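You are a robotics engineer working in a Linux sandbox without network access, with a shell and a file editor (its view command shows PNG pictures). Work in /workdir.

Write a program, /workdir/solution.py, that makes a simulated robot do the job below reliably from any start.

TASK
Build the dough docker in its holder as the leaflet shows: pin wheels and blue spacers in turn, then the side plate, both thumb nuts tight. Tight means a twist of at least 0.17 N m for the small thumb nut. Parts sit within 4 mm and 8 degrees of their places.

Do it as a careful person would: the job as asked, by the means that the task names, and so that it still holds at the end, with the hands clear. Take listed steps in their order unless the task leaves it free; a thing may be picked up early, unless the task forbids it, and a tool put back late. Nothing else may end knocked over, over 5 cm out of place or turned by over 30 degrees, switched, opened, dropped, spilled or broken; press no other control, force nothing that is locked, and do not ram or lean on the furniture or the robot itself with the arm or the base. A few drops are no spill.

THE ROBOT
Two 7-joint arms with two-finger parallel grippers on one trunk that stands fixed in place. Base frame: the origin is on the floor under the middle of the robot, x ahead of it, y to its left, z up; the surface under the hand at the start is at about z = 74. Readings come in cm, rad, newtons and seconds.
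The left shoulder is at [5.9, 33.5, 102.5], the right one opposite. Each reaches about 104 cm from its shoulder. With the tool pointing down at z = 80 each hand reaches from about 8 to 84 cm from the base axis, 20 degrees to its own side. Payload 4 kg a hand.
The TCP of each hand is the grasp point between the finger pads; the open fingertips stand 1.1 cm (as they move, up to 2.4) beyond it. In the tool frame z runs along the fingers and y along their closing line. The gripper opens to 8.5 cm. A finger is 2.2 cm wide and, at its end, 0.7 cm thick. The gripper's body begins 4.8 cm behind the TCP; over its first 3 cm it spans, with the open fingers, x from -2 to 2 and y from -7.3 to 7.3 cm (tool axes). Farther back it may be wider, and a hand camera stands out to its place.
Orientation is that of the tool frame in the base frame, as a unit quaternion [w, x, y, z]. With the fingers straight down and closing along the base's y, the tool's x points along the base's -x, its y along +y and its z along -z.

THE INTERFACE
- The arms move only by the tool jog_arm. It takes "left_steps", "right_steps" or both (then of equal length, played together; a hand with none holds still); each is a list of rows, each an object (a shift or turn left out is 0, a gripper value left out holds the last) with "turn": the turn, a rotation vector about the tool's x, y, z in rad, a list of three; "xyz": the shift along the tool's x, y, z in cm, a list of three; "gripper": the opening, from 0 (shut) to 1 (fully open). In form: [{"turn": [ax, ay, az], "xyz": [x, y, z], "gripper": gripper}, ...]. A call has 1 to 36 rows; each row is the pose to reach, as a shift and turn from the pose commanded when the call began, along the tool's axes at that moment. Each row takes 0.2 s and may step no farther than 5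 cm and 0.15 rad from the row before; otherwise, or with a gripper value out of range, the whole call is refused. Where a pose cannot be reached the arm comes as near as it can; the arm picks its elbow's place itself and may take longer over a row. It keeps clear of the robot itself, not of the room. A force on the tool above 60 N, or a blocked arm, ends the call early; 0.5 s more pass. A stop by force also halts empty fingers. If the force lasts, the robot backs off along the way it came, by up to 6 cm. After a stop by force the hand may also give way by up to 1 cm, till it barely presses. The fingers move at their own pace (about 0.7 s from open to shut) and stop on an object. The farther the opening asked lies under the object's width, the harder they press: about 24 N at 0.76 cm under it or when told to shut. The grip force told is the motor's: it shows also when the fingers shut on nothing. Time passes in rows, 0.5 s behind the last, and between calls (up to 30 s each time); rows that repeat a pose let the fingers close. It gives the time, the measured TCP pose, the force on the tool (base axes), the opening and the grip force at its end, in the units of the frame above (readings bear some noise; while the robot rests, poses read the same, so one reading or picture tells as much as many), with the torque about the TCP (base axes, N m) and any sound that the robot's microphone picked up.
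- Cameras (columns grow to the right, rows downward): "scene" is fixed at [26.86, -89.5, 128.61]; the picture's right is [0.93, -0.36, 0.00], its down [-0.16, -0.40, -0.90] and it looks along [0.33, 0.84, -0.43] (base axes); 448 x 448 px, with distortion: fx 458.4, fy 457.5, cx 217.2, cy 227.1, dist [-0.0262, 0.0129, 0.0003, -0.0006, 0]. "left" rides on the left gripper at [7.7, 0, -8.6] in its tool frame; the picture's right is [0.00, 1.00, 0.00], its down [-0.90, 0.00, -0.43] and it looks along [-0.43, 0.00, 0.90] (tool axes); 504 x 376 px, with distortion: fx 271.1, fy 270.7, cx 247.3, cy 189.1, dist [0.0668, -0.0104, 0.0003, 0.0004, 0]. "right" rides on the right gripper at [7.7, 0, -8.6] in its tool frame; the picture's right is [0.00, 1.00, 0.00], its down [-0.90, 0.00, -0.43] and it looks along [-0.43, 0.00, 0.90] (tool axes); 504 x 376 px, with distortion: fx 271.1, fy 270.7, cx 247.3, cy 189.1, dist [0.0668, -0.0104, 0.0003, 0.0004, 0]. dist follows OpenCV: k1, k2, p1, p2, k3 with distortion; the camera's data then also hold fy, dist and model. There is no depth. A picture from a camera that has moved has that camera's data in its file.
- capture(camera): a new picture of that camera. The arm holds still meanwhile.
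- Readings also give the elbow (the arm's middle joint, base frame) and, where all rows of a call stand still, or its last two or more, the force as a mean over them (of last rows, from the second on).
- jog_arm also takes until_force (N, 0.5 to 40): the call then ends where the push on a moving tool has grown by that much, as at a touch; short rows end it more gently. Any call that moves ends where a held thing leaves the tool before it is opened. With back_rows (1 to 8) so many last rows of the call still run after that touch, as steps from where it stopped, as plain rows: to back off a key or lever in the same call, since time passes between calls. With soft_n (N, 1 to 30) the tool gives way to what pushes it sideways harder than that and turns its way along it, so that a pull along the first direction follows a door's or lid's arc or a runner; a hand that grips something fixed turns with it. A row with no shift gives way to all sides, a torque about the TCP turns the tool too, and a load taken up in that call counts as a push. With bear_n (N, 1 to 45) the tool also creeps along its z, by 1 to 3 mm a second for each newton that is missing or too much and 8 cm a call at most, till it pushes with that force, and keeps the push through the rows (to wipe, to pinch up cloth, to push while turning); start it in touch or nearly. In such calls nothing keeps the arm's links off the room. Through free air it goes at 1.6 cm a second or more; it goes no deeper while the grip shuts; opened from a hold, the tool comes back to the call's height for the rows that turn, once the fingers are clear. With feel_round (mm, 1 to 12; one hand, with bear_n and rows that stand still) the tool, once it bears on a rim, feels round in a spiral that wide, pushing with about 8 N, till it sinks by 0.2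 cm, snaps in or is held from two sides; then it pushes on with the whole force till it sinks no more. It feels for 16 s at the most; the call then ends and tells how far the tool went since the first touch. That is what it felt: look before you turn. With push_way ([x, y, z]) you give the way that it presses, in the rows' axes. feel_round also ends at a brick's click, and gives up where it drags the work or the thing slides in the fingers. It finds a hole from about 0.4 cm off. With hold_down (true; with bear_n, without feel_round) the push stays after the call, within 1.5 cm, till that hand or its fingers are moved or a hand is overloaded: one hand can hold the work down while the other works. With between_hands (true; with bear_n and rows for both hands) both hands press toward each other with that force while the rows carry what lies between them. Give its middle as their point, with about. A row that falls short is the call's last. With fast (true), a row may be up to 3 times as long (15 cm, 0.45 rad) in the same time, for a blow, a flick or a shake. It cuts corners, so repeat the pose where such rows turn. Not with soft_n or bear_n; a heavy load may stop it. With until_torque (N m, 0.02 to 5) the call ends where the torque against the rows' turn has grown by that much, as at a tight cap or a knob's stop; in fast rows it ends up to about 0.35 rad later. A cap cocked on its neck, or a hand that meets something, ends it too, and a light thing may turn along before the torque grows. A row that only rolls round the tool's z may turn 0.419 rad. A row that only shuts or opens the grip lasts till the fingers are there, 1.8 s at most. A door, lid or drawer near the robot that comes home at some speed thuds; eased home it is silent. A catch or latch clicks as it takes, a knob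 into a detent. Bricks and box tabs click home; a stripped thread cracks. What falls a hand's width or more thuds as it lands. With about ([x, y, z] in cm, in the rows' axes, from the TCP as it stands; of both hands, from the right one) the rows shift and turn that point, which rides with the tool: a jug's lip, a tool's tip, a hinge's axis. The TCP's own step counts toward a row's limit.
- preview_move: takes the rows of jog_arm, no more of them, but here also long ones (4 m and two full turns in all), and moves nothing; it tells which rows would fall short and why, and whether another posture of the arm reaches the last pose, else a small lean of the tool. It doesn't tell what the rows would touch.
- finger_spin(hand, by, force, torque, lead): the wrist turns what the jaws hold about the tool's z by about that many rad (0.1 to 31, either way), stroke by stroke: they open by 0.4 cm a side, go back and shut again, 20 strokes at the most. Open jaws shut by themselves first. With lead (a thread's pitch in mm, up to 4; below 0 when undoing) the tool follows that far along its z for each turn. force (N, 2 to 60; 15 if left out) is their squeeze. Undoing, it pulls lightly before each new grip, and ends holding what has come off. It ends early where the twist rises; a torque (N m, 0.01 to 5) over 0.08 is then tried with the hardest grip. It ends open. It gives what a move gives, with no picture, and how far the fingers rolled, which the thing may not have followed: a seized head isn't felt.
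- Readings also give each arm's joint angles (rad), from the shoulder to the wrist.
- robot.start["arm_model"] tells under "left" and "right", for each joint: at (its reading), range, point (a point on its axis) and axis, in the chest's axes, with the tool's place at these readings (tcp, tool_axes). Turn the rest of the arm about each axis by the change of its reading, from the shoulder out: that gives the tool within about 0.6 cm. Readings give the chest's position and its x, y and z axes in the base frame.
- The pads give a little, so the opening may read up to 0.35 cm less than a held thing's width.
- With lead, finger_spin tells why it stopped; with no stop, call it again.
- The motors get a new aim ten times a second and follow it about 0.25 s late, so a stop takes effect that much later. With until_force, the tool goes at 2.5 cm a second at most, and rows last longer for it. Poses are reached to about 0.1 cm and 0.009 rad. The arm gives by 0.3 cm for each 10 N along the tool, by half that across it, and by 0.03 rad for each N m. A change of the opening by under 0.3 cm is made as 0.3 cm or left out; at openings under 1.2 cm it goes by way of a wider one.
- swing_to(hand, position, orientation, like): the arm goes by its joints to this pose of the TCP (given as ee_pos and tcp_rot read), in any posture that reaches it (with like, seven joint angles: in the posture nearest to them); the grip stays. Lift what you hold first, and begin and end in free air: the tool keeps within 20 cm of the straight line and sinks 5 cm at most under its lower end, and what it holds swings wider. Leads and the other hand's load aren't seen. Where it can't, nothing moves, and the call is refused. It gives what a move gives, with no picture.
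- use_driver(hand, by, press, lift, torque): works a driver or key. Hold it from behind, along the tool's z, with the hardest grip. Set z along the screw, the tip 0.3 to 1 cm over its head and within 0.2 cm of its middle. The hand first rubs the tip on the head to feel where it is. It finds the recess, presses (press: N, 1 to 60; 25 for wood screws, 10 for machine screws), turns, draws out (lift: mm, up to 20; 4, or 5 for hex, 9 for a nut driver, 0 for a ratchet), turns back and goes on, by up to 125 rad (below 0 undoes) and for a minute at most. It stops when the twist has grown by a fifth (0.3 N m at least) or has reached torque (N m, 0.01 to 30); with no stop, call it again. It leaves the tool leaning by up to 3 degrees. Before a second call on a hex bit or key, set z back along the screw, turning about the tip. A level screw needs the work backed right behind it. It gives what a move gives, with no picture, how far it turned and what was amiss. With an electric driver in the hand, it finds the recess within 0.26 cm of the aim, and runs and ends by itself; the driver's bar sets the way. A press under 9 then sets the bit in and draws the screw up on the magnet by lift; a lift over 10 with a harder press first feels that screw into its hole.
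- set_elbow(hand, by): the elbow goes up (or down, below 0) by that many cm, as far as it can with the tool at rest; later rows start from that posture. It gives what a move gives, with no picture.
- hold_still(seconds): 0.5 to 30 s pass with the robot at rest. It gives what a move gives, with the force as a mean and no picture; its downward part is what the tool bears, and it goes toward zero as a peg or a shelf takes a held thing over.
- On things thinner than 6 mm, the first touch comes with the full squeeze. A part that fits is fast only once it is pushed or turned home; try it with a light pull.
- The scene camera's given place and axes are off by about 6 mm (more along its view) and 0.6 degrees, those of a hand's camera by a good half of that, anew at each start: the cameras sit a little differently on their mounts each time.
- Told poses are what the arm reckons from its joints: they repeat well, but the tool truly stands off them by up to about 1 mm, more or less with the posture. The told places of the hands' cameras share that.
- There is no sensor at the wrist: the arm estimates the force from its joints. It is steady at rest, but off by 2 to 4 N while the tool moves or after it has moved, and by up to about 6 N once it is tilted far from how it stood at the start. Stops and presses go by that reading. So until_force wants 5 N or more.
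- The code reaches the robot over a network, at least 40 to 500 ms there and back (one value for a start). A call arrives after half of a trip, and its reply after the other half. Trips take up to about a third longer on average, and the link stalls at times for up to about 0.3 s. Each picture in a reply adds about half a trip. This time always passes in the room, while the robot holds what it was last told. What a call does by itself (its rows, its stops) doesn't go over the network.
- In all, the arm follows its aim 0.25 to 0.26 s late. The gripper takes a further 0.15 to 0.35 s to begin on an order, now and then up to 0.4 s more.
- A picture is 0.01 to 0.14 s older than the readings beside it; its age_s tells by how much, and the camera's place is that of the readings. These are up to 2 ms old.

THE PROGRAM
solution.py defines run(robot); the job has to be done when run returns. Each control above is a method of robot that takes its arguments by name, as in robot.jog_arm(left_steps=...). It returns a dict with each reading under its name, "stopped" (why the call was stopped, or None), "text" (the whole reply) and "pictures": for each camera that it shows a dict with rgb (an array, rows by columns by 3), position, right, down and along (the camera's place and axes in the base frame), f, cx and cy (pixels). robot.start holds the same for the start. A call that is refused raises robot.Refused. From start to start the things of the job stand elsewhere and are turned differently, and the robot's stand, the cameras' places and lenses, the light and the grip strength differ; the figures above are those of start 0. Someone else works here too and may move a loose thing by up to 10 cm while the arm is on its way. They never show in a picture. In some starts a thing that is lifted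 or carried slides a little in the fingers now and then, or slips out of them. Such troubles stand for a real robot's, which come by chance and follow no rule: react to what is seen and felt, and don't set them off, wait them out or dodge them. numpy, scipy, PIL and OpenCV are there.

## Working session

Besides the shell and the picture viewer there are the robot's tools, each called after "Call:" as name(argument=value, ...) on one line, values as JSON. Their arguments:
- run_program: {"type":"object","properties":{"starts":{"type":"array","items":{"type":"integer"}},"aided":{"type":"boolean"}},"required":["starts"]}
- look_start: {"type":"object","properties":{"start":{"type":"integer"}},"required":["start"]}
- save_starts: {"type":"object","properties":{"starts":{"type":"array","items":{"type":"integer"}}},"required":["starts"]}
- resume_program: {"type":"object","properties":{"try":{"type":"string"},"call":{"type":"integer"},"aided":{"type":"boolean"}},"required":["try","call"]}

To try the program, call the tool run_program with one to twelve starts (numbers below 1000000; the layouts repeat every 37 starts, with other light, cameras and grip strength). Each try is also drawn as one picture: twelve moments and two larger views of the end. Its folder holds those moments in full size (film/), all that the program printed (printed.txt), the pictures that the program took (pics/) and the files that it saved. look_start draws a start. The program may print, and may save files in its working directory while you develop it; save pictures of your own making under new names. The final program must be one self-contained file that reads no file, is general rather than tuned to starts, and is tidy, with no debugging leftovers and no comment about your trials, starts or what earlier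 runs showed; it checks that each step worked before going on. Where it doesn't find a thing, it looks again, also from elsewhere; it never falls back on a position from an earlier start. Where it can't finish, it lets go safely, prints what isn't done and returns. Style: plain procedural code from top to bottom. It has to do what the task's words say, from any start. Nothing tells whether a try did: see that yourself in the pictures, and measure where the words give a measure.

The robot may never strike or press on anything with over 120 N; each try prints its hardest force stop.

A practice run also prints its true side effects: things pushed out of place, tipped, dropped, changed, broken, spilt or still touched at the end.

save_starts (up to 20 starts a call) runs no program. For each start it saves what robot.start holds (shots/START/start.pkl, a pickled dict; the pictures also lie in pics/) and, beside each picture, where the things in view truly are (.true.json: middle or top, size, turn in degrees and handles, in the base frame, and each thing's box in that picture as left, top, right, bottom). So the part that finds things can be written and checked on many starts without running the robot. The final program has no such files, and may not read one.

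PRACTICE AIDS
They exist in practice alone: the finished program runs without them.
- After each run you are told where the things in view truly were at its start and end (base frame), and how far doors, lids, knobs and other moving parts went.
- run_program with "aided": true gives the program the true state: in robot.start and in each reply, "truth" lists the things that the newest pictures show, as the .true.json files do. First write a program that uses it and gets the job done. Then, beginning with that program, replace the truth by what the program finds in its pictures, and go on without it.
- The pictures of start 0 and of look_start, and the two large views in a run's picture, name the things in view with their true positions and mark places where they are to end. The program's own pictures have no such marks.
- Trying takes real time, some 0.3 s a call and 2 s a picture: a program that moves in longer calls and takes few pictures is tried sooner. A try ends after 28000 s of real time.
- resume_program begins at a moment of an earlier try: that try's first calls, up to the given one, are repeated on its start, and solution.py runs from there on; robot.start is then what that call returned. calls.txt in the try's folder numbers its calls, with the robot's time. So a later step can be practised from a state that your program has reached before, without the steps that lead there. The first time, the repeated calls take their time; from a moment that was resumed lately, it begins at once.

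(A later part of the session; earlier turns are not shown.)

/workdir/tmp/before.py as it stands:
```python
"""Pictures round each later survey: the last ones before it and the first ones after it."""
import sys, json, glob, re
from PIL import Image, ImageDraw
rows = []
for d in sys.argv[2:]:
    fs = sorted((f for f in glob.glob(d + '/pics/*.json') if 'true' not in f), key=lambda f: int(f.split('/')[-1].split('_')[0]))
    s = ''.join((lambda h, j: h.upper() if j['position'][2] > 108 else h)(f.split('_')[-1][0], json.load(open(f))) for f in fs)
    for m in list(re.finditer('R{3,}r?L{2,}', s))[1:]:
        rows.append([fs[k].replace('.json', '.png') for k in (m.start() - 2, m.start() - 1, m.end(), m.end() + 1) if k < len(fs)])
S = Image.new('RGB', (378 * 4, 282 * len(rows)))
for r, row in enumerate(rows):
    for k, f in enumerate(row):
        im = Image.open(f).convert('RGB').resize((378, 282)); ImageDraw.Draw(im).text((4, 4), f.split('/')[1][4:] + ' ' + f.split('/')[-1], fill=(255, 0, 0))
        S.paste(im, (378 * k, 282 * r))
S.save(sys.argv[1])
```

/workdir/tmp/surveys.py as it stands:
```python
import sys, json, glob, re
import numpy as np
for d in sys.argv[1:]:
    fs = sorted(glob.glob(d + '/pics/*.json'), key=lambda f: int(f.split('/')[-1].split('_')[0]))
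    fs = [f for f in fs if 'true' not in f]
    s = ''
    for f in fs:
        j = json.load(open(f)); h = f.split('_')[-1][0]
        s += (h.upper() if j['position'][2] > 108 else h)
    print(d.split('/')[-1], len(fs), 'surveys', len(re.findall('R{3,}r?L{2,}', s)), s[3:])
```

Call:
run_program(starts=[1025,1026,1027,1028,1029,1030,1031,1032,1033,1034,1035,1036], aided=false)

```text
start 1025: the program ran to its end; ended at 1112 s after 553 calls; force stops 0; side effects: none; picture: runs/023_start1025/film.png
truly, at the start (base frame, cm): pin wheel middle [44.4, 43.5, 76.3], turned -77.0 degrees; spacer ring middle [65.0, -16.5, 76.2], turned -89.0 degrees; pin wheel middle [46.6, 34.2, 76.3], turned -70.0 degrees; spacer ring middle [65.1, -22.0, 76.2], turned -89.0 degrees; pin wheel middle [48.7, 25.0, 76.3], turned -63.0 degrees; spacer ring middle [65.1, -27.5, 76.2], turned -89.0 degrees; pin wheel middle [53.2, 45.5, 76.3], turned -56.0 degrees; spacer ring middle [59.5, -16.6, 76.2], turned -89.0 degrees; pin wheel middle [55.3, 36.2, 76.3], turned -49.0 degrees; spacer ring middle [59.6, -22.1, 76.2], turned -89.0 degrees; pin wheel middle [57.5, 27.0, 76.3], turned -42.0 degrees; spacer ring middle [59.6, -27.6, 76.2], turned -89.0 degrees; side plate middle [53.1, -22.2, 76.1], turned -89.0 degrees; small thumb nut middle [61.9, -41.0, 75.7], turned 79.0 degrees; small thumb nut middle [52.1, -14.4, 75.7], turned 99.0 degrees; docker frame middle [59.5, 4.3, 83.2], turned -90.0 degrees
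truly, at the end (base frame, cm): pin wheel middle [59.5, -4.0, 85.2], turned -106.0 degrees; spacer ring middle [59.5, -4.0, 78.2], turned -81.0 degrees; pin wheel middle [59.4, -4.0, 87.1], turned 179.0 degrees; spacer ring middle [59.4, -4.0, 84.2], turned -68.0 degrees; pin wheel middle [59.4, -3.9, 83.2], turned 15.0 degrees; spacer ring middle [59.4, -3.9, 88.1], turned -91.0 degrees; pin wheel middle [59.4, -4.0, 77.2], turned -47.0 degrees; spacer ring middle [59.5, -4.0, 80.2], turned -86.0 degrees; pin wheel middle [59.4, -3.9, 79.2], turned -16.0 degrees; spacer ring middle [59.4, -3.9, 82.2], turned -75.0 degrees; pin wheel middle [59.4, -4.0, 81.2], turned -16.0 degrees; spacer ring middle [59.4, -4.0, 86.1], turned -72.0 degrees; side plate middle [59.4, -1.4, 89.2], turned -90.0 degrees; small thumb nut middle [59.5, 1.3, 90.2], turned 39.0 degrees; small thumb nut middle [59.5, -3.9, 90.2], turned 77.0 degrees; parts board middle [50.9, 35.2, 75.2], turned -77.0 degrees
Part 14 of 15 (nut) is tight: it bore a twist of 0.25 N m.
Part 15 of 15 (nut) is tight: it bore a twist of 0.28 N m.
The dough docker is built, with both nuts tight.

start 1026: the program ran to its end; ended at 1136 s after 569 calls; force stops 0; side effects: none; picture: runs/023_start1026/film.png
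truly, at the start (base frame, cm): pin wheel middle [68.8, 38.6, 76.3], turned -87.0 degrees; spacer ring middle [67.1, -24.3, 76.2], turned -94.0 degrees; pin wheel middle [69.4, 29.1, 76.3], turned -80.0 degrees; spacer ring middle [66.7, -29.8, 76.2], turned -94.0 degrees; pin wheel middle [69.9, 19.6, 76.3], turned -73.0 degrees; spacer ring middle [66.4, -35.3, 76.2], turned -94.0 degrees; pin wheel middle [77.8, 39.1, 76.3], turned -66.0 degrees; spacer ring middle [61.6, -23.9, 76.2], turned -94.0 degrees; pin wheel middle [78.4, 29.6, 76.3], turned -59.0 degrees; spacer ring middle [61.3, -29.4, 76.2], turned -94.0 degrees; pin wheel middle [78.9, 20.1, 76.3], turned -52.0 degrees; spacer ring middle [60.9, -34.9, 76.2], turned -94.0 degrees; side plate middle [54.8, -29.0, 76.1], turned -94.0 degrees; small thumb nut middle [55.3, -9.1, 74.7], turned 15.0 degrees; small thumb nut middle [79.6, -17.7, 74.7], turned -23.0 degrees; docker frame middle [69.5, -0.7, 83.2], turned -90.0 degrees
truly, at the end (base frame, cm): pin wheel middle [69.5, -9.0, 85.2], turned -167.0 degrees; pin wheel middle [69.5, -9.0, 77.2], turned -45.0 degrees; spacer ring middle [69.5, -9.0, 84.2], turned -101.0 degrees; pin wheel middle [69.5, -9.0, 87.1], turned -149.0 degrees; spacer ring middle [69.5, -9.0, 86.1], turned -59.0 degrees; pin wheel middle [69.5, -9.0, 81.2], turned -45.0 degrees; pin wheel middle [69.5, -9.0, 83.2], turned -102.0 degrees; pin wheel middle [69.5, -9.0, 79.2], turned -15.0 degrees; spacer ring middle [69.5, -9.0, 88.1], turned -63.0 degrees; side plate middle [69.5, -6.4, 89.2], turned -90.0 degrees; small thumb nut middle [69.5, -3.8, 90.2], turned -130.0 degrees; small thumb nut middle [69.5, -9.0, 90.2], turned -58.0 degrees; parts board middle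 [60.4, -34.8, 75.2], turned -94.0 degrees; parts board middle [73.9, 29.3, 75.2], turned -87.0 degrees
Part 14 of 15 (nut) is tight: it bore a twist of 0.29 N m.
Part 15 of 15 (nut) is tight: it bore a twist of 0.22 N m.
The dough docker is built, with both nuts tight.

start 1027: the program ran to its end; ended at 1215 s after 559 calls; force stops 0; side effects: none; picture: runs/023_start1027/film.png
truly, at the start (base frame, cm): pin wheel middle [49.9, 41.4, 76.3], turned -87.0 degrees; spacer ring middle [56.3, -18.3, 76.2], turned -88.0 degrees; pin wheel middle [50.5, 31.9, 76.3], turned -80.0 degrees; spacer ring middle [56.5, -23.7, 76.2], turned -88.0 degrees; pin wheel middle [51.0, 22.4, 76.3], turned -73.0 degrees; spacer ring middle [56.7, -29.2, 76.2], turned -88.0 degrees; pin wheel middle [58.9, 41.9, 76.3], turned -66.0 degrees; spacer ring middle [50.8, -18.5, 76.2], turned -88.0 degrees; pin wheel middle [59.5, 32.4, 76.3], turned -59.0 degrees; spacer ring middle [51.0, -24.0, 76.2], turned -88.0 degrees; pin wheel middle [60.0, 22.9, 76.3], turned -52.0 degrees; spacer ring middle [51.2, -29.5, 76.2], turned -88.0 degrees; side plate middle [44.5, -24.2, 76.1], turned -88.0 degrees; small thumb nut middle [37.6, -25.0, 74.7], turned -98.0 degrees; small thumb nut middle [66.0, -26.7, 74.7], turned 149.0 degrees; docker frame middle [54.5, 4.3, 83.2], turned -90.0 degrees
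truly, at the end (base frame, cm): pin wheel middle [54.5, -3.9, 85.2], turned -135.0 degrees; spacer ring middle [54.5, -3.9, 78.2], turned -78.0 degrees; pin wheel middle [54.5, -3.9, 87.1], turned -165.0 degrees; spacer ring middle [54.5, -3.9, 80.2], turned -81.0 degrees; pin wheel middle [54.5, -3.9, 83.2], turned -15.0 degrees; spacer ring middle [54.5, -3.9, 82.2], turned -44.0 degrees; pin wheel middle [54.5, -3.9, 77.2], turned -46.0 degrees; spacer ring middle [54.5, -3.9, 84.2], turned -83.0 degrees; pin wheel middle [54.5, -3.9, 81.2], turned -16.0 degrees; spacer ring middle [54.5, -3.9, 88.1], turned -55.0 degrees; pin wheel middle [54.5, -3.9, 79.2], turned -14.0 degrees; side plate middle [54.5, -1.3, 89.2], turned -91.0 degrees; small thumb nut middle [54.5, 1.3, 90.2], turned -69.0 degrees; small thumb nut middle [54.5, -3.9, 90.2], turned 135.0 degrees; parts board middle [55.0, 32.2, 75.2], turned -87.0 degrees; parts board middle [50.7, -29.5, 75.2], turned -88.0 degrees
Part 14 of 15 (nut) is tight: it bore a twist of 0.31 N m.
Part 15 of 15 (nut) is tight: it bore a twist of 0.34 N m.
The dough docker is built, with both nuts tight.

start 1028: the program ran to its end; ended at 1183 s after 527 calls; force stops 0; side effects: none; picture: runs/023_start1028/film.png
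truly, at the start (base frame, cm): pin wheel middle [54.4, 37.5, 76.3], turned -100.0 degrees; spacer ring middle [61.3, -26.2, 76.2], turned -93.0 degrees; pin wheel middle [52.8, 28.2, 76.3], turned -93.0 degrees; spacer ring middle [61.0, -31.6, 76.2], turned -93.0 degrees; pin wheel middle [51.2, 18.8, 76.3], turned -86.0 degrees; spacer ring middle [60.7, -37.1, 76.2], turned -93.0 degrees; pin wheel middle [63.3, 36.0, 76.3], turned -79.0 degrees; spacer ring middle [55.8, -25.9, 76.2], turned -93.0 degrees; pin wheel middle [61.7, 26.6, 76.3], turned -72.0 degrees; spacer ring middle [55.5, -31.4, 76.2], turned -93.0 degrees; pin wheel middle [60.1, 17.2, 76.3], turned -65.0 degrees; spacer ring middle [55.2, -36.9, 76.2], turned -93.0 degrees; side plate middle [49.0, -31.0, 76.1], turned -93.0 degrees; small thumb nut middle [76.3, -38.5, 74.7], turned -1.0 degrees; small thumb nut middle [49.9, -8.9, 74.7], turned 67.0 degrees; docker frame middle [59.5, -0.7, 83.2], turned -90.0 degrees
truly, at the end (base frame, cm): pin wheel middle [59.5, -9.0, 77.2], turned -78.0 degrees; pin wheel middle [59.5, -9.0, 87.1], turned -148.0 degrees; spacer ring middle [59.5, -9.0, 86.1], turned -84.0 degrees; pin wheel middle [59.5, -9.0, 83.2], turned -45.0 degrees; spacer ring middle [59.5, -9.1, 82.2], turned -23.0 degrees; pin wheel middle [59.5, -9.1, 81.2], turned -45.0 degrees; pin wheel middle [59.5, -9.0, 85.2], turned -136.0 degrees; spacer ring middle [59.5, -9.0, 88.1], turned -95.0 degrees; pin wheel middle [59.5, -9.0, 79.2], turned -15.0 degrees; side plate middle [59.5, -6.4, 89.2], turned -90.0 degrees; small thumb nut middle [59.5, -9.0, 90.2], turned 22.0 degrees; small thumb nut middle [59.5, -3.8, 90.2], turned 51.0 degrees; parts board middle [54.7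, -36.8, 75.2], turned -93.0 degrees; parts board middle [57.2, 27.4, 75.2], turned -100.0 degrees
Part 14 of 15 (nut) is tight: it bore a twist of 0.26 N m.
Part 15 of 15 (nut) is tight: it bore a twist of 0.21 N m.
The dough docker is built, with both nuts tight.

start 1029: the program ran to its end; ended at 1111 s after 551 calls; force stops 0; side effects: none; picture: runs/023_start1029/film.png
truly, at the start (base frame, cm): pin wheel middle [63.6, 43.0, 76.3], turned -98.0 degrees; spacer ring middle [60.2, -18.7, 76.2], turned -97.0 degrees; pin wheel middle [62.3, 33.6, 76.3], turned -91.0 degrees; spacer ring middle [59.6, -24.2, 76.2], turned -97.0 degrees; pin wheel middle [61.0, 24.2, 76.3], turned -84.0 degrees; spacer ring middle [58.9, -29.7, 76.2], turned -97.0 degrees; pin wheel middle [72.5, 41.8, 76.3], turned -77.0 degrees; spacer ring middle [54.8, -18.1, 76.2], turned -97.0 degrees; pin wheel middle [71.2, 32.4, 76.3], turned -70.0 degrees; spacer ring middle [54.1, -23.5, 76.2], turned -97.0 degrees; pin wheel middle [69.9, 23.0, 76.3], turned -63.0 degrees; spacer ring middle [53.4, -29.0, 76.2], turned -97.0 degrees; side plate middle [47.7, -22.7, 76.1], turned -97.0 degrees; small thumb nut middle [69.0, -27.9, 74.7], turned 58.0 degrees; small thumb nut middle [68.6, -17.7, 74.7], turned 3.0 degrees; docker frame middle [59.5, 4.3, 83.2], turned -90.0 degrees
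truly, at the end (base frame, cm): pin wheel middle [59.4, -4.0, 79.2], turned -77.0 degrees; spacer ring middle [59.5, -4.0, 78.2], turned -100.0 degrees; pin wheel middle [59.4, -4.0, 87.1], turned -167.0 degrees; spacer ring middle [59.5, -4.0, 84.2], turned -125.0 degrees; pin wheel middle [59.5, -4.0, 77.2], turned -46.0 degrees; spacer ring middle [59.4, -4.0, 86.1], turned -114.0 degrees; pin wheel middle [59.5, -4.0, 85.2], turned -46.0 degrees; spacer ring middle [59.4, -4.0, 80.2], turned -125.0 degrees; pin wheel middle [59.4, -4.0, 81.2], turned -45.0 degrees; spacer ring middle [59.4, -4.0, 82.2], turned -114.0 degrees; pin wheel middle [59.5, -4.0, 83.2], turned -16.0 degrees; spacer ring middle [59.4, -4.0, 88.1], turned -80.0 degrees; side plate middle [59.5, -1.4, 89.2], turned -90.0 degrees; small thumb nut middle [59.5, -4.0, 90.2], turned 37.0 degrees; small thumb nut middle [59.5, 1.2, 90.2], turned -26.0 degrees; parts board middle [52.9, -28.9, 75.2], turned -97.0 degrees
Part 14 of 15 (nut) is tight: it bore a twist of 0.33 N m.
Part 15 of 15 (nut) is tight: it bore a twist of 0.29 N m.
The dough docker is built, with both nuts tight.

start 1030: the program ran to its end; ended at 1173 s after 563 calls; force stops 0; side effects: none; picture: runs/023_start1030/film.png
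truly, at the start (base frame, cm): pin wheel middle [59.4, 31.8, 76.3], turned -79.0 degrees; spacer ring middle [65.1, -30.4, 76.2], turned -92.0 degrees; pin wheel middle [61.3, 22.5, 76.3], turned -72.0 degrees; spacer ring middle [64.9, -35.9, 76.2], turned -92.0 degrees; pin wheel middle [63.2, 13.2, 76.3], turned -65.0 degrees; spacer ring middle [64.6, -41.4, 76.2], turned -92.0 degrees; pin wheel middle [68.3, 33.6, 76.3], turned -58.0 degrees; spacer ring middle [59.6, -30.2, 76.2], turned -92.0 degrees; pin wheel middle [70.1, 24.3, 76.3], turned -51.0 degrees; spacer ring middle [59.4, -35.7, 76.2], turned -92.0 degrees; pin wheel middle [72.0, 14.9, 76.3], turned -44.0 degrees; spacer ring middle [59.1, -41.2, 76.2], turned -92.0 degrees; side plate middle [52.9, -35.5, 76.1], turned -92.0 degrees; small thumb nut middle [81.2, -35.0, 74.7], turned 124.0 degrees; small thumb nut middle [54.7, -8.2, 74.7], turned 34.0 degrees; parts board middle [65.7, 23.4, 75.2], turned -79.0 degrees
truly, at the end (base frame, cm): pin wheel middle [69.5, -13.9, 79.2], turned -106.0 degrees; spacer ring middle [69.5, -14.0, 84.2], turned -99.0 degrees; pin wheel middle [69.5, -13.9, 87.1], turned -136.0 degrees; pin wheel middle [69.5, -14.0, 77.2], turned -76.0 degrees; spacer ring middle [69.5, -13.9, 78.2], turned -62.0 degrees; pin wheel middle [69.5, -13.9, 85.2], turned -103.0 degrees; spacer ring middle [69.5, -13.9, 82.2], turned -91.0 degrees; pin wheel middle [69.5, -14.0, 81.2], turned -126.0 degrees; spacer ring middle [69.5, -13.9, 88.1], turned -54.0 degrees; pin wheel middle [69.5, -13.9, 83.2], turned -78.0 degrees; spacer ring middle [69.5, -13.9, 80.2], turned -54.0 degrees; side plate middle [69.5, -11.3, 89.2], turned -90.0 degrees; small thumb nut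 middle [69.5, -13.9, 90.2], turned 126.0 degrees; small thumb nut middle [69.5, -8.7, 90.2], turned 7.0 degrees; parts board middle [58.6, -41.2, 75.2], turned -92.0 degrees; parts board middle [65.7, 23.4, 75.2], turned -79.0 degrees
Part 14 of 15 (nut) is tight: it bore a twist of 0.24 N m.
Part 15 of 15 (nut) is tight: it bore a twist of 0.22 N m.
The dough docker is built, with both nuts tight.

start 1031: the program ran to its end; ended at 1138 s after 521 calls; force stops 0; side effects: none; picture: runs/023_start1031/film.png
truly, at the start (base frame, cm): pin wheel middle [61.5, 43.0, 76.3], turned -82.0 degrees; spacer ring middle [77.3, -23.6, 76.2], turned -112.0 degrees; pin wheel middle [62.9, 33.6, 76.3], turned -75.0 degrees; spacer ring middle [75.3, -28.7, 76.2], turned -112.0 degrees; pin wheel middle [64.2, 24.2, 76.3], turned -68.0 degrees; spacer ring middle [73.2, -33.8, 76.2], turned -112.0 degrees; pin wheel middle [70.4, 44.3, 76.3], turned -61.0 degrees; spacer ring middle [72.2, -21.5, 76.2], turned -112.0 degrees; pin wheel middle [71.8, 34.9, 76.3], turned -54.0 degrees; spacer ring middle [70.2, -26.6, 76.2], turned -112.0 degrees; pin wheel middle [73.1, 25.4, 76.3], turned -47.0 degrees; spacer ring middle [68.1, -31.7, 76.2], turned -112.0 degrees; side plate middle [64.1, -24.2, 76.1], turned -112.0 degrees; small thumb nut middle [45.0, -29.3, 74.7], turned -157.0 degrees; small thumb nut middle [49.8, 6.8, 74.7], turned -98.0 degrees; docker frame middle [64.5, 4.3, 83.2], turned -90.0 degrees
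truly, at the end (base frame, cm): pin wheel middle [64.5, -3.9, 85.2], turned -76.0 degrees; pin wheel middle [64.5, -3.9, 77.2], turned -46.0 degrees; pin wheel middle [64.5, -3.9, 87.1], turned -106.0 degrees; pin wheel middle [64.5, -3.9, 79.2], turned -46.0 degrees; pin wheel middle [64.5, -3.9, 83.2], turned -16.0 degrees; pin wheel middle [64.5, -3.9, 81.2], turned -16.0 degrees; side plate middle [64.5, -1.3, 89.2], turned -90.0 degrees; small thumb nut middle [64.5, 1.3, 90.2], turned -120.0 degrees; small thumb nut middle [64.5, -3.9, 90.2], turned -145.0 degrees; parts board middle [67.3, 34.2, 75.2], turned -82.0 degrees; parts board middle [67.6, -31.5, 75.2], turned -112.0 degrees
Part 14 of 15 (nut) is tight: it bore a twist of 0.37 N m.
Part 15 of 15 (nut) is tight: it bore a twist of 0.29 N m.
The dough docker is built, with both nuts tight.

start 1032: the program ran to its end; ended at 1101 s after 550 calls; force stops 0; side effects: none; picture: runs/023_start1032/film.png
truly, at the start (base frame, cm): pin wheel middle [64.9, 36.6, 76.3], turned -96.0 degrees; spacer ring middle [74.6, -24.6, 76.2], turned -87.0 degrees; pin wheel middle [63.9, 27.2, 76.3], turned -89.0 degrees; spacer ring middle [75.0, -30.1, 76.2], turned -87.0 degrees; pin wheel middle [62.8, 17.7, 76.3], turned -82.0 degrees; spacer ring middle [75.3, -35.6, 76.2], turned -87.0 degrees; pin wheel middle [73.9, 35.6, 76.3], turned -75.0 degrees; spacer ring middle [69.1, -24.9, 76.2], turned -87.0 degrees; pin wheel middle [72.8, 26.2, 76.3], turned -68.0 degrees; spacer ring middle [69.5, -30.4, 76.2], turned -87.0 degrees; pin wheel middle [71.7, 16.7, 76.3], turned -61.0 degrees; spacer ring middle [69.8, -35.9, 76.2], turned -87.0 degrees; side plate middle [63.0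, -30.8, 76.1], turned -87.0 degrees; small thumb nut middle [50.9, -31.7, 74.7], turned -31.0 degrees; small thumb nut middle [53.8, -12.6, 74.7], turned 122.0 degrees; docker frame middle [69.5, -0.7, 83.2], turned -90.0 degrees
truly, at the end (base frame, cm): pin wheel middle [69.5, -9.0, 81.2], turned -75.0 degrees; spacer ring middle [69.5, -9.0, 80.2], turned -67.0 degrees; pin wheel middle [69.5, -9.0, 85.2], turned -131.0 degrees; spacer ring middle [69.5, -9.0, 84.2], turned -53.0 degrees; pin wheel middle [69.5, -9.0, 83.2], turned -138.0 degrees; spacer ring middle [69.5, -9.0, 82.2], turned -16.0 degrees; pin wheel middle [69.5, -9.0, 79.2], turned -44.0 degrees; spacer ring middle [69.5, -9.0, 78.2], turned -42.0 degrees; pin wheel middle [69.5, -9.0, 87.1], turned -134.0 degrees; spacer ring middle [69.5, -9.0, 86.1], turned -64.0 degrees; pin wheel middle [69.5, -9.0, 77.2], turned -13.0 degrees; spacer ring middle [69.5, -9.0, 88.1], turned -54.0 degrees; side plate middle [69.5, -6.4, 89.2], turned -90.0 degrees; small thumb nut middle [69.5, -9.0, 90.2], turned -38.0 degrees; small thumb nut middle [69.5, -3.8, 90.2], turned 98.0 degrees; parts board middle [69.3, -36.0, 75.2], turned -86.0 degrees
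Part 14 of 15 (nut) is tight: it bore a twist of 0.25 N m.
Part 15 of 15 (nut) is tight: it bore a twist of 0.38 N m.
The dough docker is built, with both nuts tight.

start 1033: the program ran to its end; ended at 1031 s after 525 calls; force stops 0; side effects: none; picture: runs/023_start1033/film.png
truly, at the start (base frame, cm): pin wheel middle [56.0, 26.8, 76.3], turned -67.0 degrees; spacer ring middle [64.6, -33.0, 76.2], turned -73.0 degrees; pin wheel middle [59.7, 18.1, 76.3], turned -60.0 degrees; spacer ring middle [66.2, -38.3, 76.2], turned -73.0 degrees; pin wheel middle [63.5, 9.4, 76.3], turned -53.0 degrees; spacer ring middle [67.9, -43.5, 76.2], turned -73.0 degrees; pin wheel middle [64.3, 30.4, 76.3], turned -46.0 degrees; spacer ring middle [59.3, -34.7, 76.2], turned -73.0 degrees; pin wheel middle [68.0, 21.6, 76.3], turned -39.0 degrees; spacer ring middle [61.0, -39.9, 76.2], turned -73.0 degrees; pin wheel middle [71.7, 12.9, 76.3], turned -32.0 degrees; spacer ring middle [62.6, -45.2, 76.2], turned -73.0 degrees; side plate middle [54.8, -41.9, 76.1], turned -73.0 degrees; small thumb nut middle [82.0, -25.6, 74.7], turned 176.0 degrees; small thumb nut middle [56.2, -55.3, 75.7], turned -63.0 degrees; docker frame middle [69.5, -10.7, 83.2], turned -90.0 degrees
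truly, at the end (base frame, cm): pin wheel middle [69.5, -19.0, 87.1], turned -105.0 degrees; spacer ring middle [69.5, -19.0, 88.1], turned -52.0 degrees; pin wheel middle [69.5, -18.9, 77.2], turned -80.0 degrees; pin wheel middle [69.5, -18.9, 85.2], turned -101.0 degrees; pin wheel middle [69.5, -19.0, 83.2], turned -102.0 degrees; pin wheel middle [69.5, -19.0, 79.2], turned -45.0 degrees; pin wheel middle [69.5, -19.0, 81.2], turned -83.0 degrees; side plate middle [69.5, -16.3, 89.2], turned -90.0 degrees; small thumb nut middle [69.5, -13.8, 90.2], turned 138.0 degrees; small thumb nut middle [69.5, -19.0, 90.2], turned -68.0 degrees; parts board middle [62.1, -45.3, 75.2], turned -73.0 degrees; parts board middle [63.9, 19.9, 75.2], turned -67.0 degrees
Part 14 of 15 (nut) is tight: it bore a twist of 0.23 N m.
Part 15 of 15 (nut) is tight: it bore a twist of 0.21 N m.
The dough docker is built, with both nuts tight.

start 1034: the program ran to its end; ended at 1077 s after 558 calls; force stops 0; side effects: none; picture: runs/023_start1034/film.png
truly, at the start (base frame, cm): pin wheel middle [59.2, 37.5, 76.3], turned -83.0 degrees; spacer ring middle [65.1, -20.9, 76.2], turned -83.0 degrees; pin wheel middle [60.4, 28.0, 76.3], turned -76.0 degrees; spacer ring middle [65.8, -26.4, 76.2], turned -83.0 degrees; pin wheel middle [61.6, 18.6, 76.3], turned -69.0 degrees; spacer ring middle [66.4, -31.8, 76.2], turned -83.0 degrees; pin wheel middle [68.1, 38.6, 76.3], turned -62.0 degrees; spacer ring middle [59.6, -21.6, 76.2], turned -83.0 degrees; pin wheel middle [69.3, 29.2, 76.3], turned -55.0 degrees; spacer ring middle [60.3, -27.1, 76.2], turned -83.0 degrees; pin wheel middle [70.5, 19.8, 76.3], turned -48.0 degrees; spacer ring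 middle [61.0, -32.5, 76.2], turned -83.0 degrees; side plate middle [53.8, -27.9, 76.1], turned -83.0 degrees; small thumb nut middle [79.2, -26.4, 74.7], turned 29.0 degrees; small thumb nut middle [54.4, -47.8, 75.7], turned 30.0 degrees; parts board middle [60.5, -32.6, 75.2], turned -83.0 degrees
truly, at the end (base frame, cm): pin wheel middle [64.5, -9.0, 87.1], turned -135.0 degrees; spacer ring middle [64.5, -8.9, 80.2], turned -41.0 degrees; pin wheel middle [64.4, -9.0, 77.2], turned -45.0 degrees; spacer ring middle [64.5, -8.9, 82.2], turned -40.0 degrees; pin wheel middle [64.5, -8.9, 85.2], turned -106.0 degrees; spacer ring middle [64.5, -9.0, 86.1], turned -119.0 degrees; pin wheel middle [64.5, -8.9, 81.2], turned -45.0 degrees; spacer ring middle [64.5, -8.9, 78.2], turned -71.0 degrees; pin wheel middle [64.5, -8.9, 79.2], turned -14.0 degrees; spacer ring middle [64.5, -9.0, 84.2], turned -41.0 degrees; pin wheel middle [64.5, -9.0, 83.2], turned -15.0 degrees; spacer ring middle [64.5, -9.0, 88.1], turned -104.0 degrees; side plate middle [64.5, -6.3, 89.2], turned -90.0 degrees; small thumb nut middle [64.5, -3.7, 90.2], turned 12.0 degrees; small thumb nut middle [64.5, -8.9, 90.2], turned 29.0 degrees; parts board middle [60.5, -32.6, 75.2], turned -83.0 degrees
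Part 14 of 15 (nut) is tight: it bore a twist of 0.28 N m.
Part 15 of 15 (nut) is tight: it bore a twist of 0.33 N m.
The dough docker is built, with both nuts tight.

start 1035: the program ran to its end; ended at 995 s after 511 calls; force stops 0; side effects: none; picture: runs/023_start1035/film.png
truly, at the start (base frame, cm): pin wheel middle [66.7, 30.8, 76.3], turned -88.0 degrees; spacer ring middle [68.4, -25.9, 76.2], turned -91.0 degrees; pin wheel middle [67.0, 21.3, 76.3], turned -81.0 degrees; spacer ring middle [68.3, -31.4, 76.2], turned -91.0 degrees; pin wheel middle [67.4, 11.8, 76.3], turned -74.0 degrees; spacer ring middle [68.2, -36.9, 76.2], turned -91.0 degrees; pin wheel middle [75.7, 31.1, 76.3], turned -67.0 degrees; spacer ring middle [62.9, -25.8, 76.2], turned -91.0 degrees; pin wheel middle [76.0, 21.6, 76.3], turned -60.0 degrees; spacer ring middle [62.8, -31.3, 76.2], turned -91.0 degrees; pin wheel middle [76.4, 12.1, 76.3], turned -53.0 degrees; spacer ring middle [62.7, -36.8, 76.2], turned -91.0 degrees; side plate middle [56.3, -31.2, 76.1], turned -91.0 degrees; small thumb nut middle [67.8, -59.0, 74.7], turned -39.0 degrees; small thumb nut middle [72.3, -45.5, 75.2], turned -98.0 degrees; docker frame middle [64.5, -5.7, 83.2], turned -90.0 degrees
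truly, at the end (base frame, cm): pin wheel middle [64.5, -13.9, 87.1], turned -136.0 degrees; spacer ring middle [64.5, -14.0, 80.2], turned -99.0 degrees; pin wheel middle [64.5, -13.9, 77.2], turned -103.0 degrees; spacer ring middle [64.5, -13.9, 86.1], turned -98.0 degrees; pin wheel middle [64.5, -13.9, 85.2], turned -103.0 degrees; spacer ring middle [64.5, -13.9, 82.2], turned -55.0 degrees; pin wheel middle [64.5, -13.9, 83.2], turned -143.0 degrees; spacer ring middle [64.5, -13.9, 78.2], turned -98.0 degrees; pin wheel middle [64.5, -13.9, 79.2], turned -125.0 degrees; spacer ring middle [64.5, -13.9, 88.1], turned -100.0 degrees; pin wheel middle [64.5, -13.9, 81.2], turned -143.0 degrees; spacer ring middle [64.5, -13.9, 84.2], turned -53.0 degrees; side plate middle [64.5, -11.3, 89.2], turned -90.0 degrees; small thumb nut middle [64.5, -13.9, 90.2], turned -41.0 degrees; small thumb nut middle [64.5, -8.7, 90.2], turned -138.0 degrees; parts board middle [62.2, -36.8, 75.2], turned -91.0 degrees
Part 14 of 15 (nut) is tight: it bore a twist of 0.24 N m.
Part 15 of 15 (nut) is tight: it bore a twist of 0.25 N m.
The dough docker is built, with both nuts tight.

start 1036: the program ran to its end; ended at 1031 s after 518 calls; force stops 0; side effects: none; picture: runs/023_start1036/film.png
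truly, at the start (base frame, cm): pin wheel middle [52.5, 43.7, 76.3], turned -79.0 degrees; spacer ring middle [55.6, -16.0, 76.2], turned -77.0 degrees; pin wheel middle [54.2, 34.4, 76.3], turned -72.0 degrees; spacer ring middle [56.8, -21.3, 76.2], turned -77.0 degrees; pin wheel middle [56.0, 25.0, 76.3], turned -65.0 degrees; spacer ring middle [58.1, -26.7, 76.2], turned -77.0 degrees; pin wheel middle [61.3, 45.4, 76.3], turned -58.0 degrees; spacer ring middle [50.2, -17.2, 76.2], turned -77.0 degrees; pin wheel middle [63.1, 36.1, 76.3], turned -51.0 degrees; spacer ring middle [51.5, -22.6, 76.2], turned -77.0 degrees; pin wheel middle [64.9, 26.7, 76.3], turned -44.0 degrees; spacer ring middle [52.7, -27.9, 76.2], turned -77.0 degrees; side plate middle [45.1, -24.0, 76.1], turned -77.0 degrees; small thumb nut middle [51.8, -40.0, 75.7], turned 9.0 degrees; small thumb nut middle [73.8, -43.5, 74.7], turned -22.0 degrees; docker frame middle [59.5, 4.3, 83.2], turned -90.0 degrees
truly, at the end (base frame, cm): pin wheel middle [59.4, -4.0, 87.1], turned -166.0 degrees; spacer ring middle [59.5, -4.0, 80.2], turned -63.0 degrees; pin wheel middle [59.5, -3.9, 79.2], turned -45.0 degrees; spacer ring middle [59.5, -4.0, 78.2], turned -65.0 degrees; pin wheel middle [59.5, -4.0, 85.2], turned -16.0 degrees; spacer ring middle [59.5, -4.0, 82.2], turned -65.0 degrees; pin wheel middle [59.5, -3.9, 77.2], turned -45.0 degrees; spacer ring middle [59.4, -3.9, 86.1], turned -63.0 degrees; pin wheel middle [59.4, -4.0, 83.2], turned -16.0 degrees; spacer ring middle [59.4, -4.0, 84.2], turned -64.0 degrees; pin wheel middle [59.5, -4.0, 81.2], turned -16.0 degrees; spacer ring middle [59.4, -4.0, 88.1], turned -95.0 degrees; side plate middle [59.5, -1.3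, 89.2], turned -90.0 degrees; small thumb nut middle [59.5, 1.3, 90.2], turned -11.0 degrees; small thumb nut middle [59.5, -3.9, 90.2], turned -10.0 degrees; parts board middle [58.7, 35.2, 75.2], turned -79.0 degrees
Part 14 of 15 (nut) is tight: it bore a twist of 0.35 N m.
Part 15 of 15 (nut) is tight: it bore a twist of 0.27 N m.
The dough docker is built, with both nuts tight.
```

```bash
cd /workdir; python3 tmp/surveys.py runs/023_* | cut -c1-190; python3 tmp/before.py tmp/s1.png runs/023_*; python3 - <<'E'
from PIL import Image, ImageDraw
import glob
S=Image.new('RGB',(378*4,282*3))
for k,d in enumerate(sorted(glob.glob('runs/023_*'))):
    p=sorted(glob.glob(d+'/pics/*.png'),key=lambda f:int(f.split('/')[-1].split('_')[0]))[-1]
    im=Image.open(p).convert('RGB').resize((378,282)); ImageDraw.Draw(im).text((4,4),d[-4:],fill=(255,0,0)); S.paste(im,(378*(k%4),282*(k//4)))
S.save('tmp/s2.png')
E
```

```text
023_start1025 117 surveys 2 RRRRRLLLLrrllllllllllrrrrrrrrlllllrrrrrlllllrrrrrlllllrrrrrlllllrrrrrlllllrrrrrrrrrrrrrrrRRRRRLLLLrrrrrrrrrrrrrrrr
023_start1026 117 surveys 2 RRRRRLLLLrrllllllllllrrrrrrrrlllllrrrrrlllllrrrrrlllllrrrrrlllllrrrrrlllllrrrrrrrrrrrrrrrrrrrrrrrRRRRRLLLLrrrrrrrr
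023_start1027 102 surveys 1 RRRRRLLLLrrllllllllllrrrrrrrrlllllrrrrrlllllrrrrrlllllrrrrrlllllrrrrrlllllrrrrrrrrrrrrrrrrrrrrrrrrr
023_start1028 103 surveys 1 RRRRRLLLLrrllllllllllrrrrrrrrlllllrrrrrlllllrrrrrlllllrrrrrlllllrrrrrlllllrrrrrrrrrrrrrrrrrrrrrrrrrr
023_start1029 114 surveys 2 RRRRRLLLLrrllllllllllrrrrrrrrlllllrrrrrlllllrrrrrlllllrrrrrlllllrrrrrlllllrrrrrrrRRRRRLLLLrrrrrrrrrrrrrrrrrrrrr
023_start1030 103 surveys 1 RRRRRLLLLrrllrrrrrrrrrrrrrrrrrrrrrrrllllllllrrrrrlllllrrrrrlllllrrrrrlllllrrrrrrrrrrrrrrrrrrrrrrrrrr
023_start1031 103 surveys 1 RRRRRLLLLrrllllllllllrrrrrrrrlllllrrrrrlllllrrrrrlllllrrrrrlllllrrrrrlllllrrrrrrrrrrrrrrrrrrrrrrrrrr
023_start1032 103 surveys 1 RRRRRLLLLrrllllllllllrrrrrrrrlllllrrrrrlllllrrrrrlllllrrrrrlllllrrrrrlllllrrrrrrrrrrrrrrrrrrrrrrrrrr
023_start1033 103 surveys 1 RRRRRLLLLrrllrrrrrrrrrrrrrrrrrrrrrrrllllllllrrrrrlllllrrrrrlllllrrrrrlllllrrrrrrrrrrrrrrrrrrrrrrrrrr
023_start1034 114 surveys 2 RRRRRLLLLrrllllllllllrrrrrrrrlllllrrrrrlllllrrrrrlllllrrrrrlllllrrrrrlllllrrrrrrrRRRRRLLLLrrrrrrrrrrrrrrrrrrrrr
023_start1035 103 surveys 1 RRRRRLLLLrrllrrrrrrrrrrrrrllllllllrrrrrlllllrrrrrlllllrrrrrlllllrrrrrlllllrrrrrrrrrrrrrrrrrrrrrrrrrr
023_start1036 103 surveys 1 RRRRRLLLLrrllllllllllrrrrrrrrlllllrrrrrlllllrrrrrlllllrrrrrlllllrrrrrlllllrrrrrrrrrrrrrrrrrrrrrrrrrr
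```

View /workdir/tmp/s1.png

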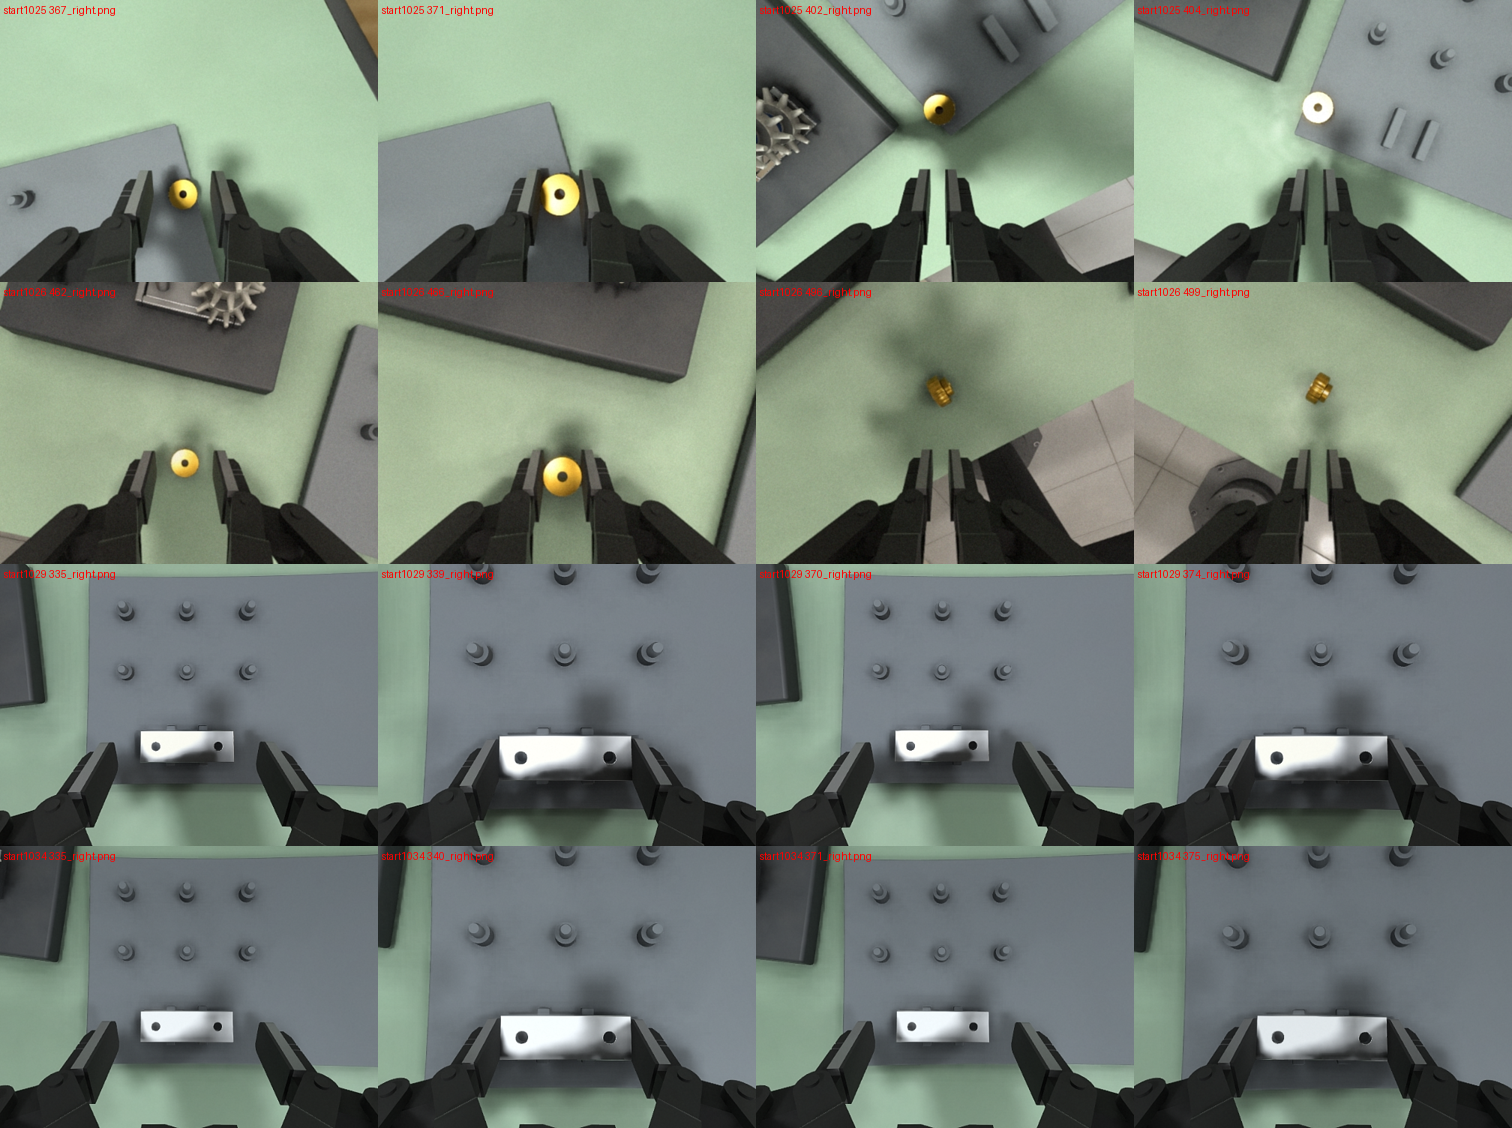

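View /workdir/tmp/s2.png

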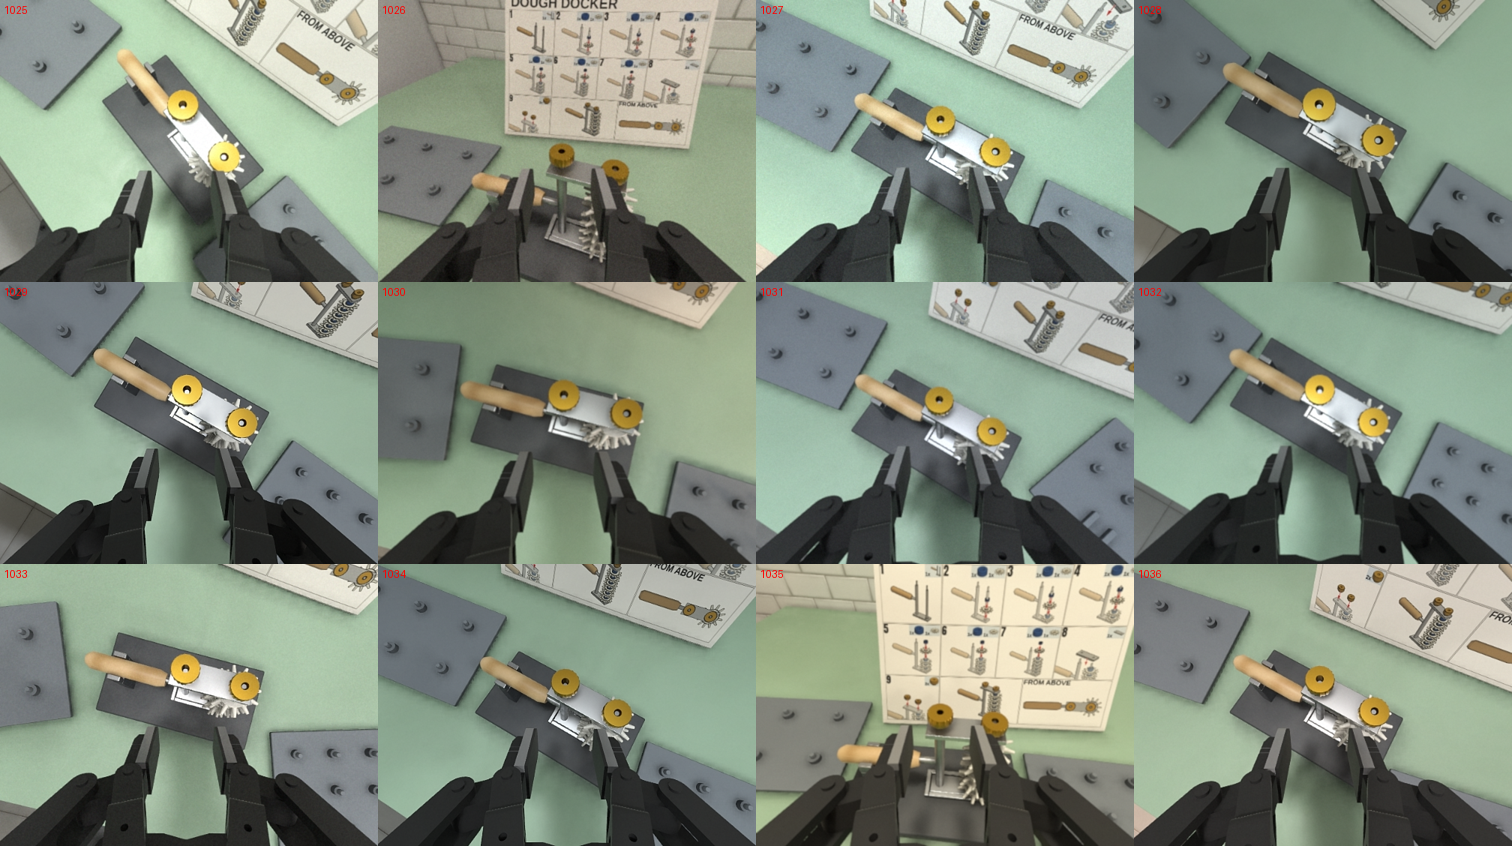

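Call:
run_program(starts=[1037], aided=false)

```text
start 1037: the program ran to its end; ended at 1201 s after 506 calls; force stops 0; side effects: none; picture: runs/024_start1037/film.png
truly, at the start (base frame, cm): pin wheel middle [54.9, 21.4, 76.3], turned -95.0 degrees; spacer ring middle [72.5, -37.0, 76.2], turned -90.0 degrees; pin wheel middle [54.1, 11.9, 76.3], turned -88.0 degrees; spacer ring middle [72.5, -42.5, 76.2], turned -90.0 degrees; pin wheel middle [53.2, 2.4, 76.3], turned -81.0 degrees; spacer ring middle [72.5, -48.0, 76.2], turned -90.0 degrees; pin wheel middle [63.9, 20.6, 76.3], turned -74.0 degrees; spacer ring middle [67.0, -37.0, 76.2], turned -90.0 degrees; pin wheel middle [63.0, 11.1, 76.3], turned -67.0 degrees; spacer ring middle [67.0, -42.5, 76.2], turned -90.0 degrees; pin wheel middle [62.2, 1.6, 76.3], turned -60.0 degrees; spacer ring middle [67.0, -48.0, 76.2], turned -90.0 degrees; side plate middle [60.5, -42.5, 76.1], turned -90.0 degrees; small thumb nut middle [81.2, -38.3, 74.7], turned 135.0 degrees; small thumb nut middle [60.0, -67.5, 74.7], turned 165.0 degrees; parts board middle [58.5, 11.5, 75.2], turned -95.0 degrees
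truly, at the end (base frame, cm): pin wheel middle [69.5, -24.0, 81.2], turned -105.0 degrees; pin wheel middle [69.5, -23.9, 79.2], turned -105.0 degrees; pin wheel middle [69.5, -24.0, 83.2], turned -127.0 degrees; pin wheel middle [69.5, -24.0, 85.2], turned -137.0 degrees; spacer ring middle [69.5, -24.0, 88.1], turned -67.0 degrees; pin wheel middle [69.5, -24.0, 77.2], turned -78.0 degrees; pin wheel middle [69.5, -24.0, 87.1], turned -104.0 degrees; side plate middle [69.5, -21.4, 89.2], turned -90.0 degrees; small thumb nut middle [69.5, -24.0, 90.2], turned 134.0 degrees; small thumb nut middle [69.5, -18.8, 90.2], turned -175.0 degrees; parts board middle [66.5, -48.0, 75.2], turned -90.0 degrees
Part 14 of 15 (nut) is tight: it bore a twist of 0.39 N m.
Part 15 of 15 (nut) is tight: it bore a twist of 0.35 N m.
The dough docker is built, with both nuts tight.
```

```bash
cd /workdir; python3 tmp/surveys.py runs/024_* | cut -c1-60; cmp solution.py runs/024_start1037/solution.py && echo "final file = tried file"; grep -n "open(\|pickle\|truth\|\.save\|imwrite\|print(" solution.py; cat runs/019_*/printed.txt runs/020_*/printed.txt runs/023_*/printed.txt runs/024_*/printed.txt | grep -o "twist of [0-9.]*" | sort | sed -n '1p;$p'; cat runs/019_*/printed.txt runs/020_*/printed.txt runs/023_*/printed.txt runs/024_*/printed.txt | grep -c "is built"
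```

```text
024_start1037 103 surveys 1 RRRRRLLLLrrllrrrrrrrrrrrrrrrrrrr
final file = tried file
1344:            print(f'Part {number} of {len(ORDER)} (nut) is tight: it bore a twist of {twist:.2f} N m.')
1371:    print('Not done: ' + undone if undone else 'The dough docker is built, with both nuts tight.')
twist of 0.21
twist of 0.39
36
```

View /workdir/runs/024_start1037/film.png

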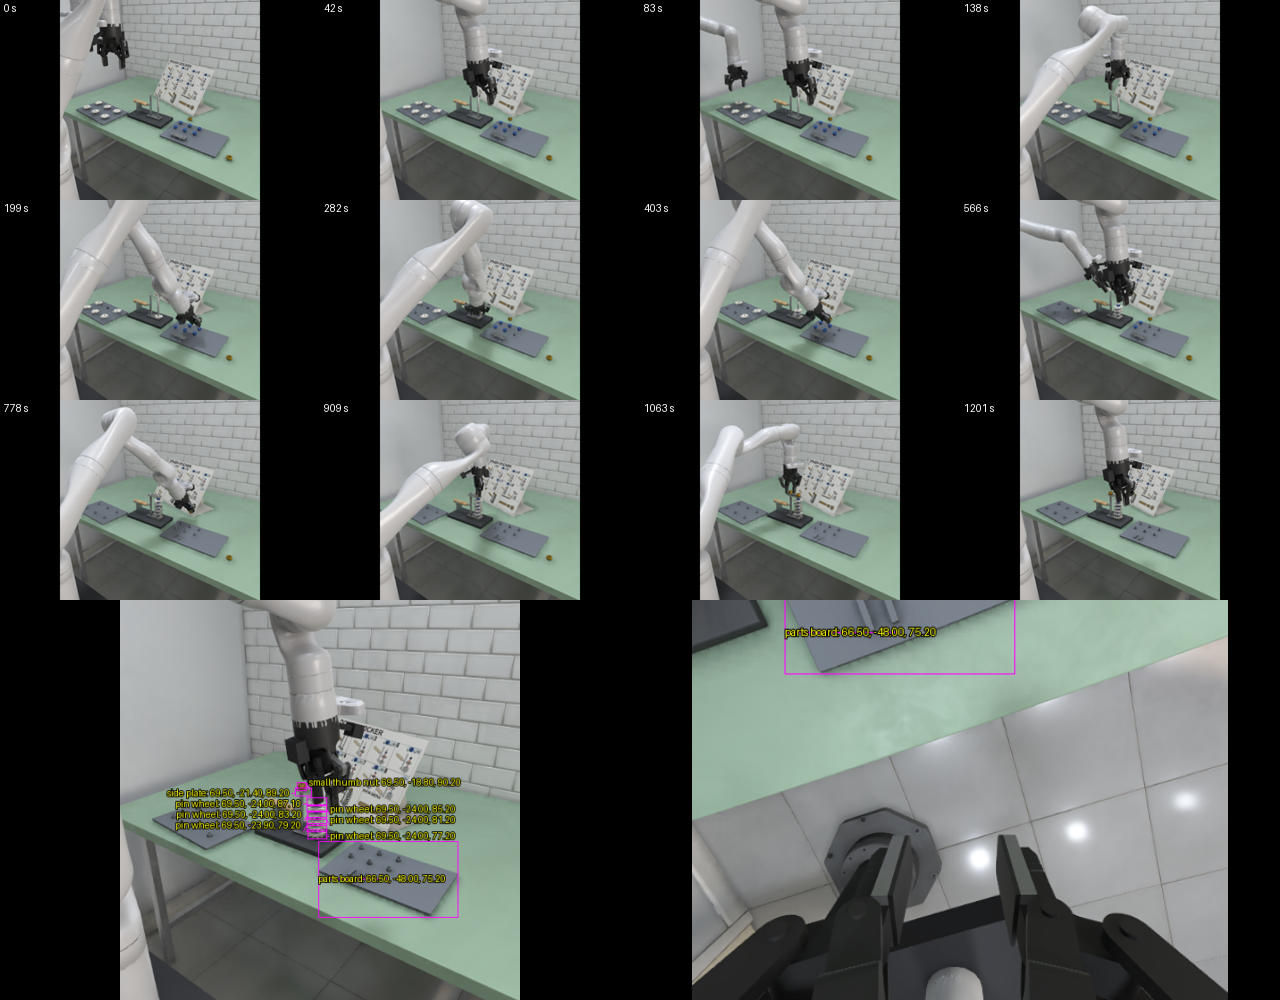

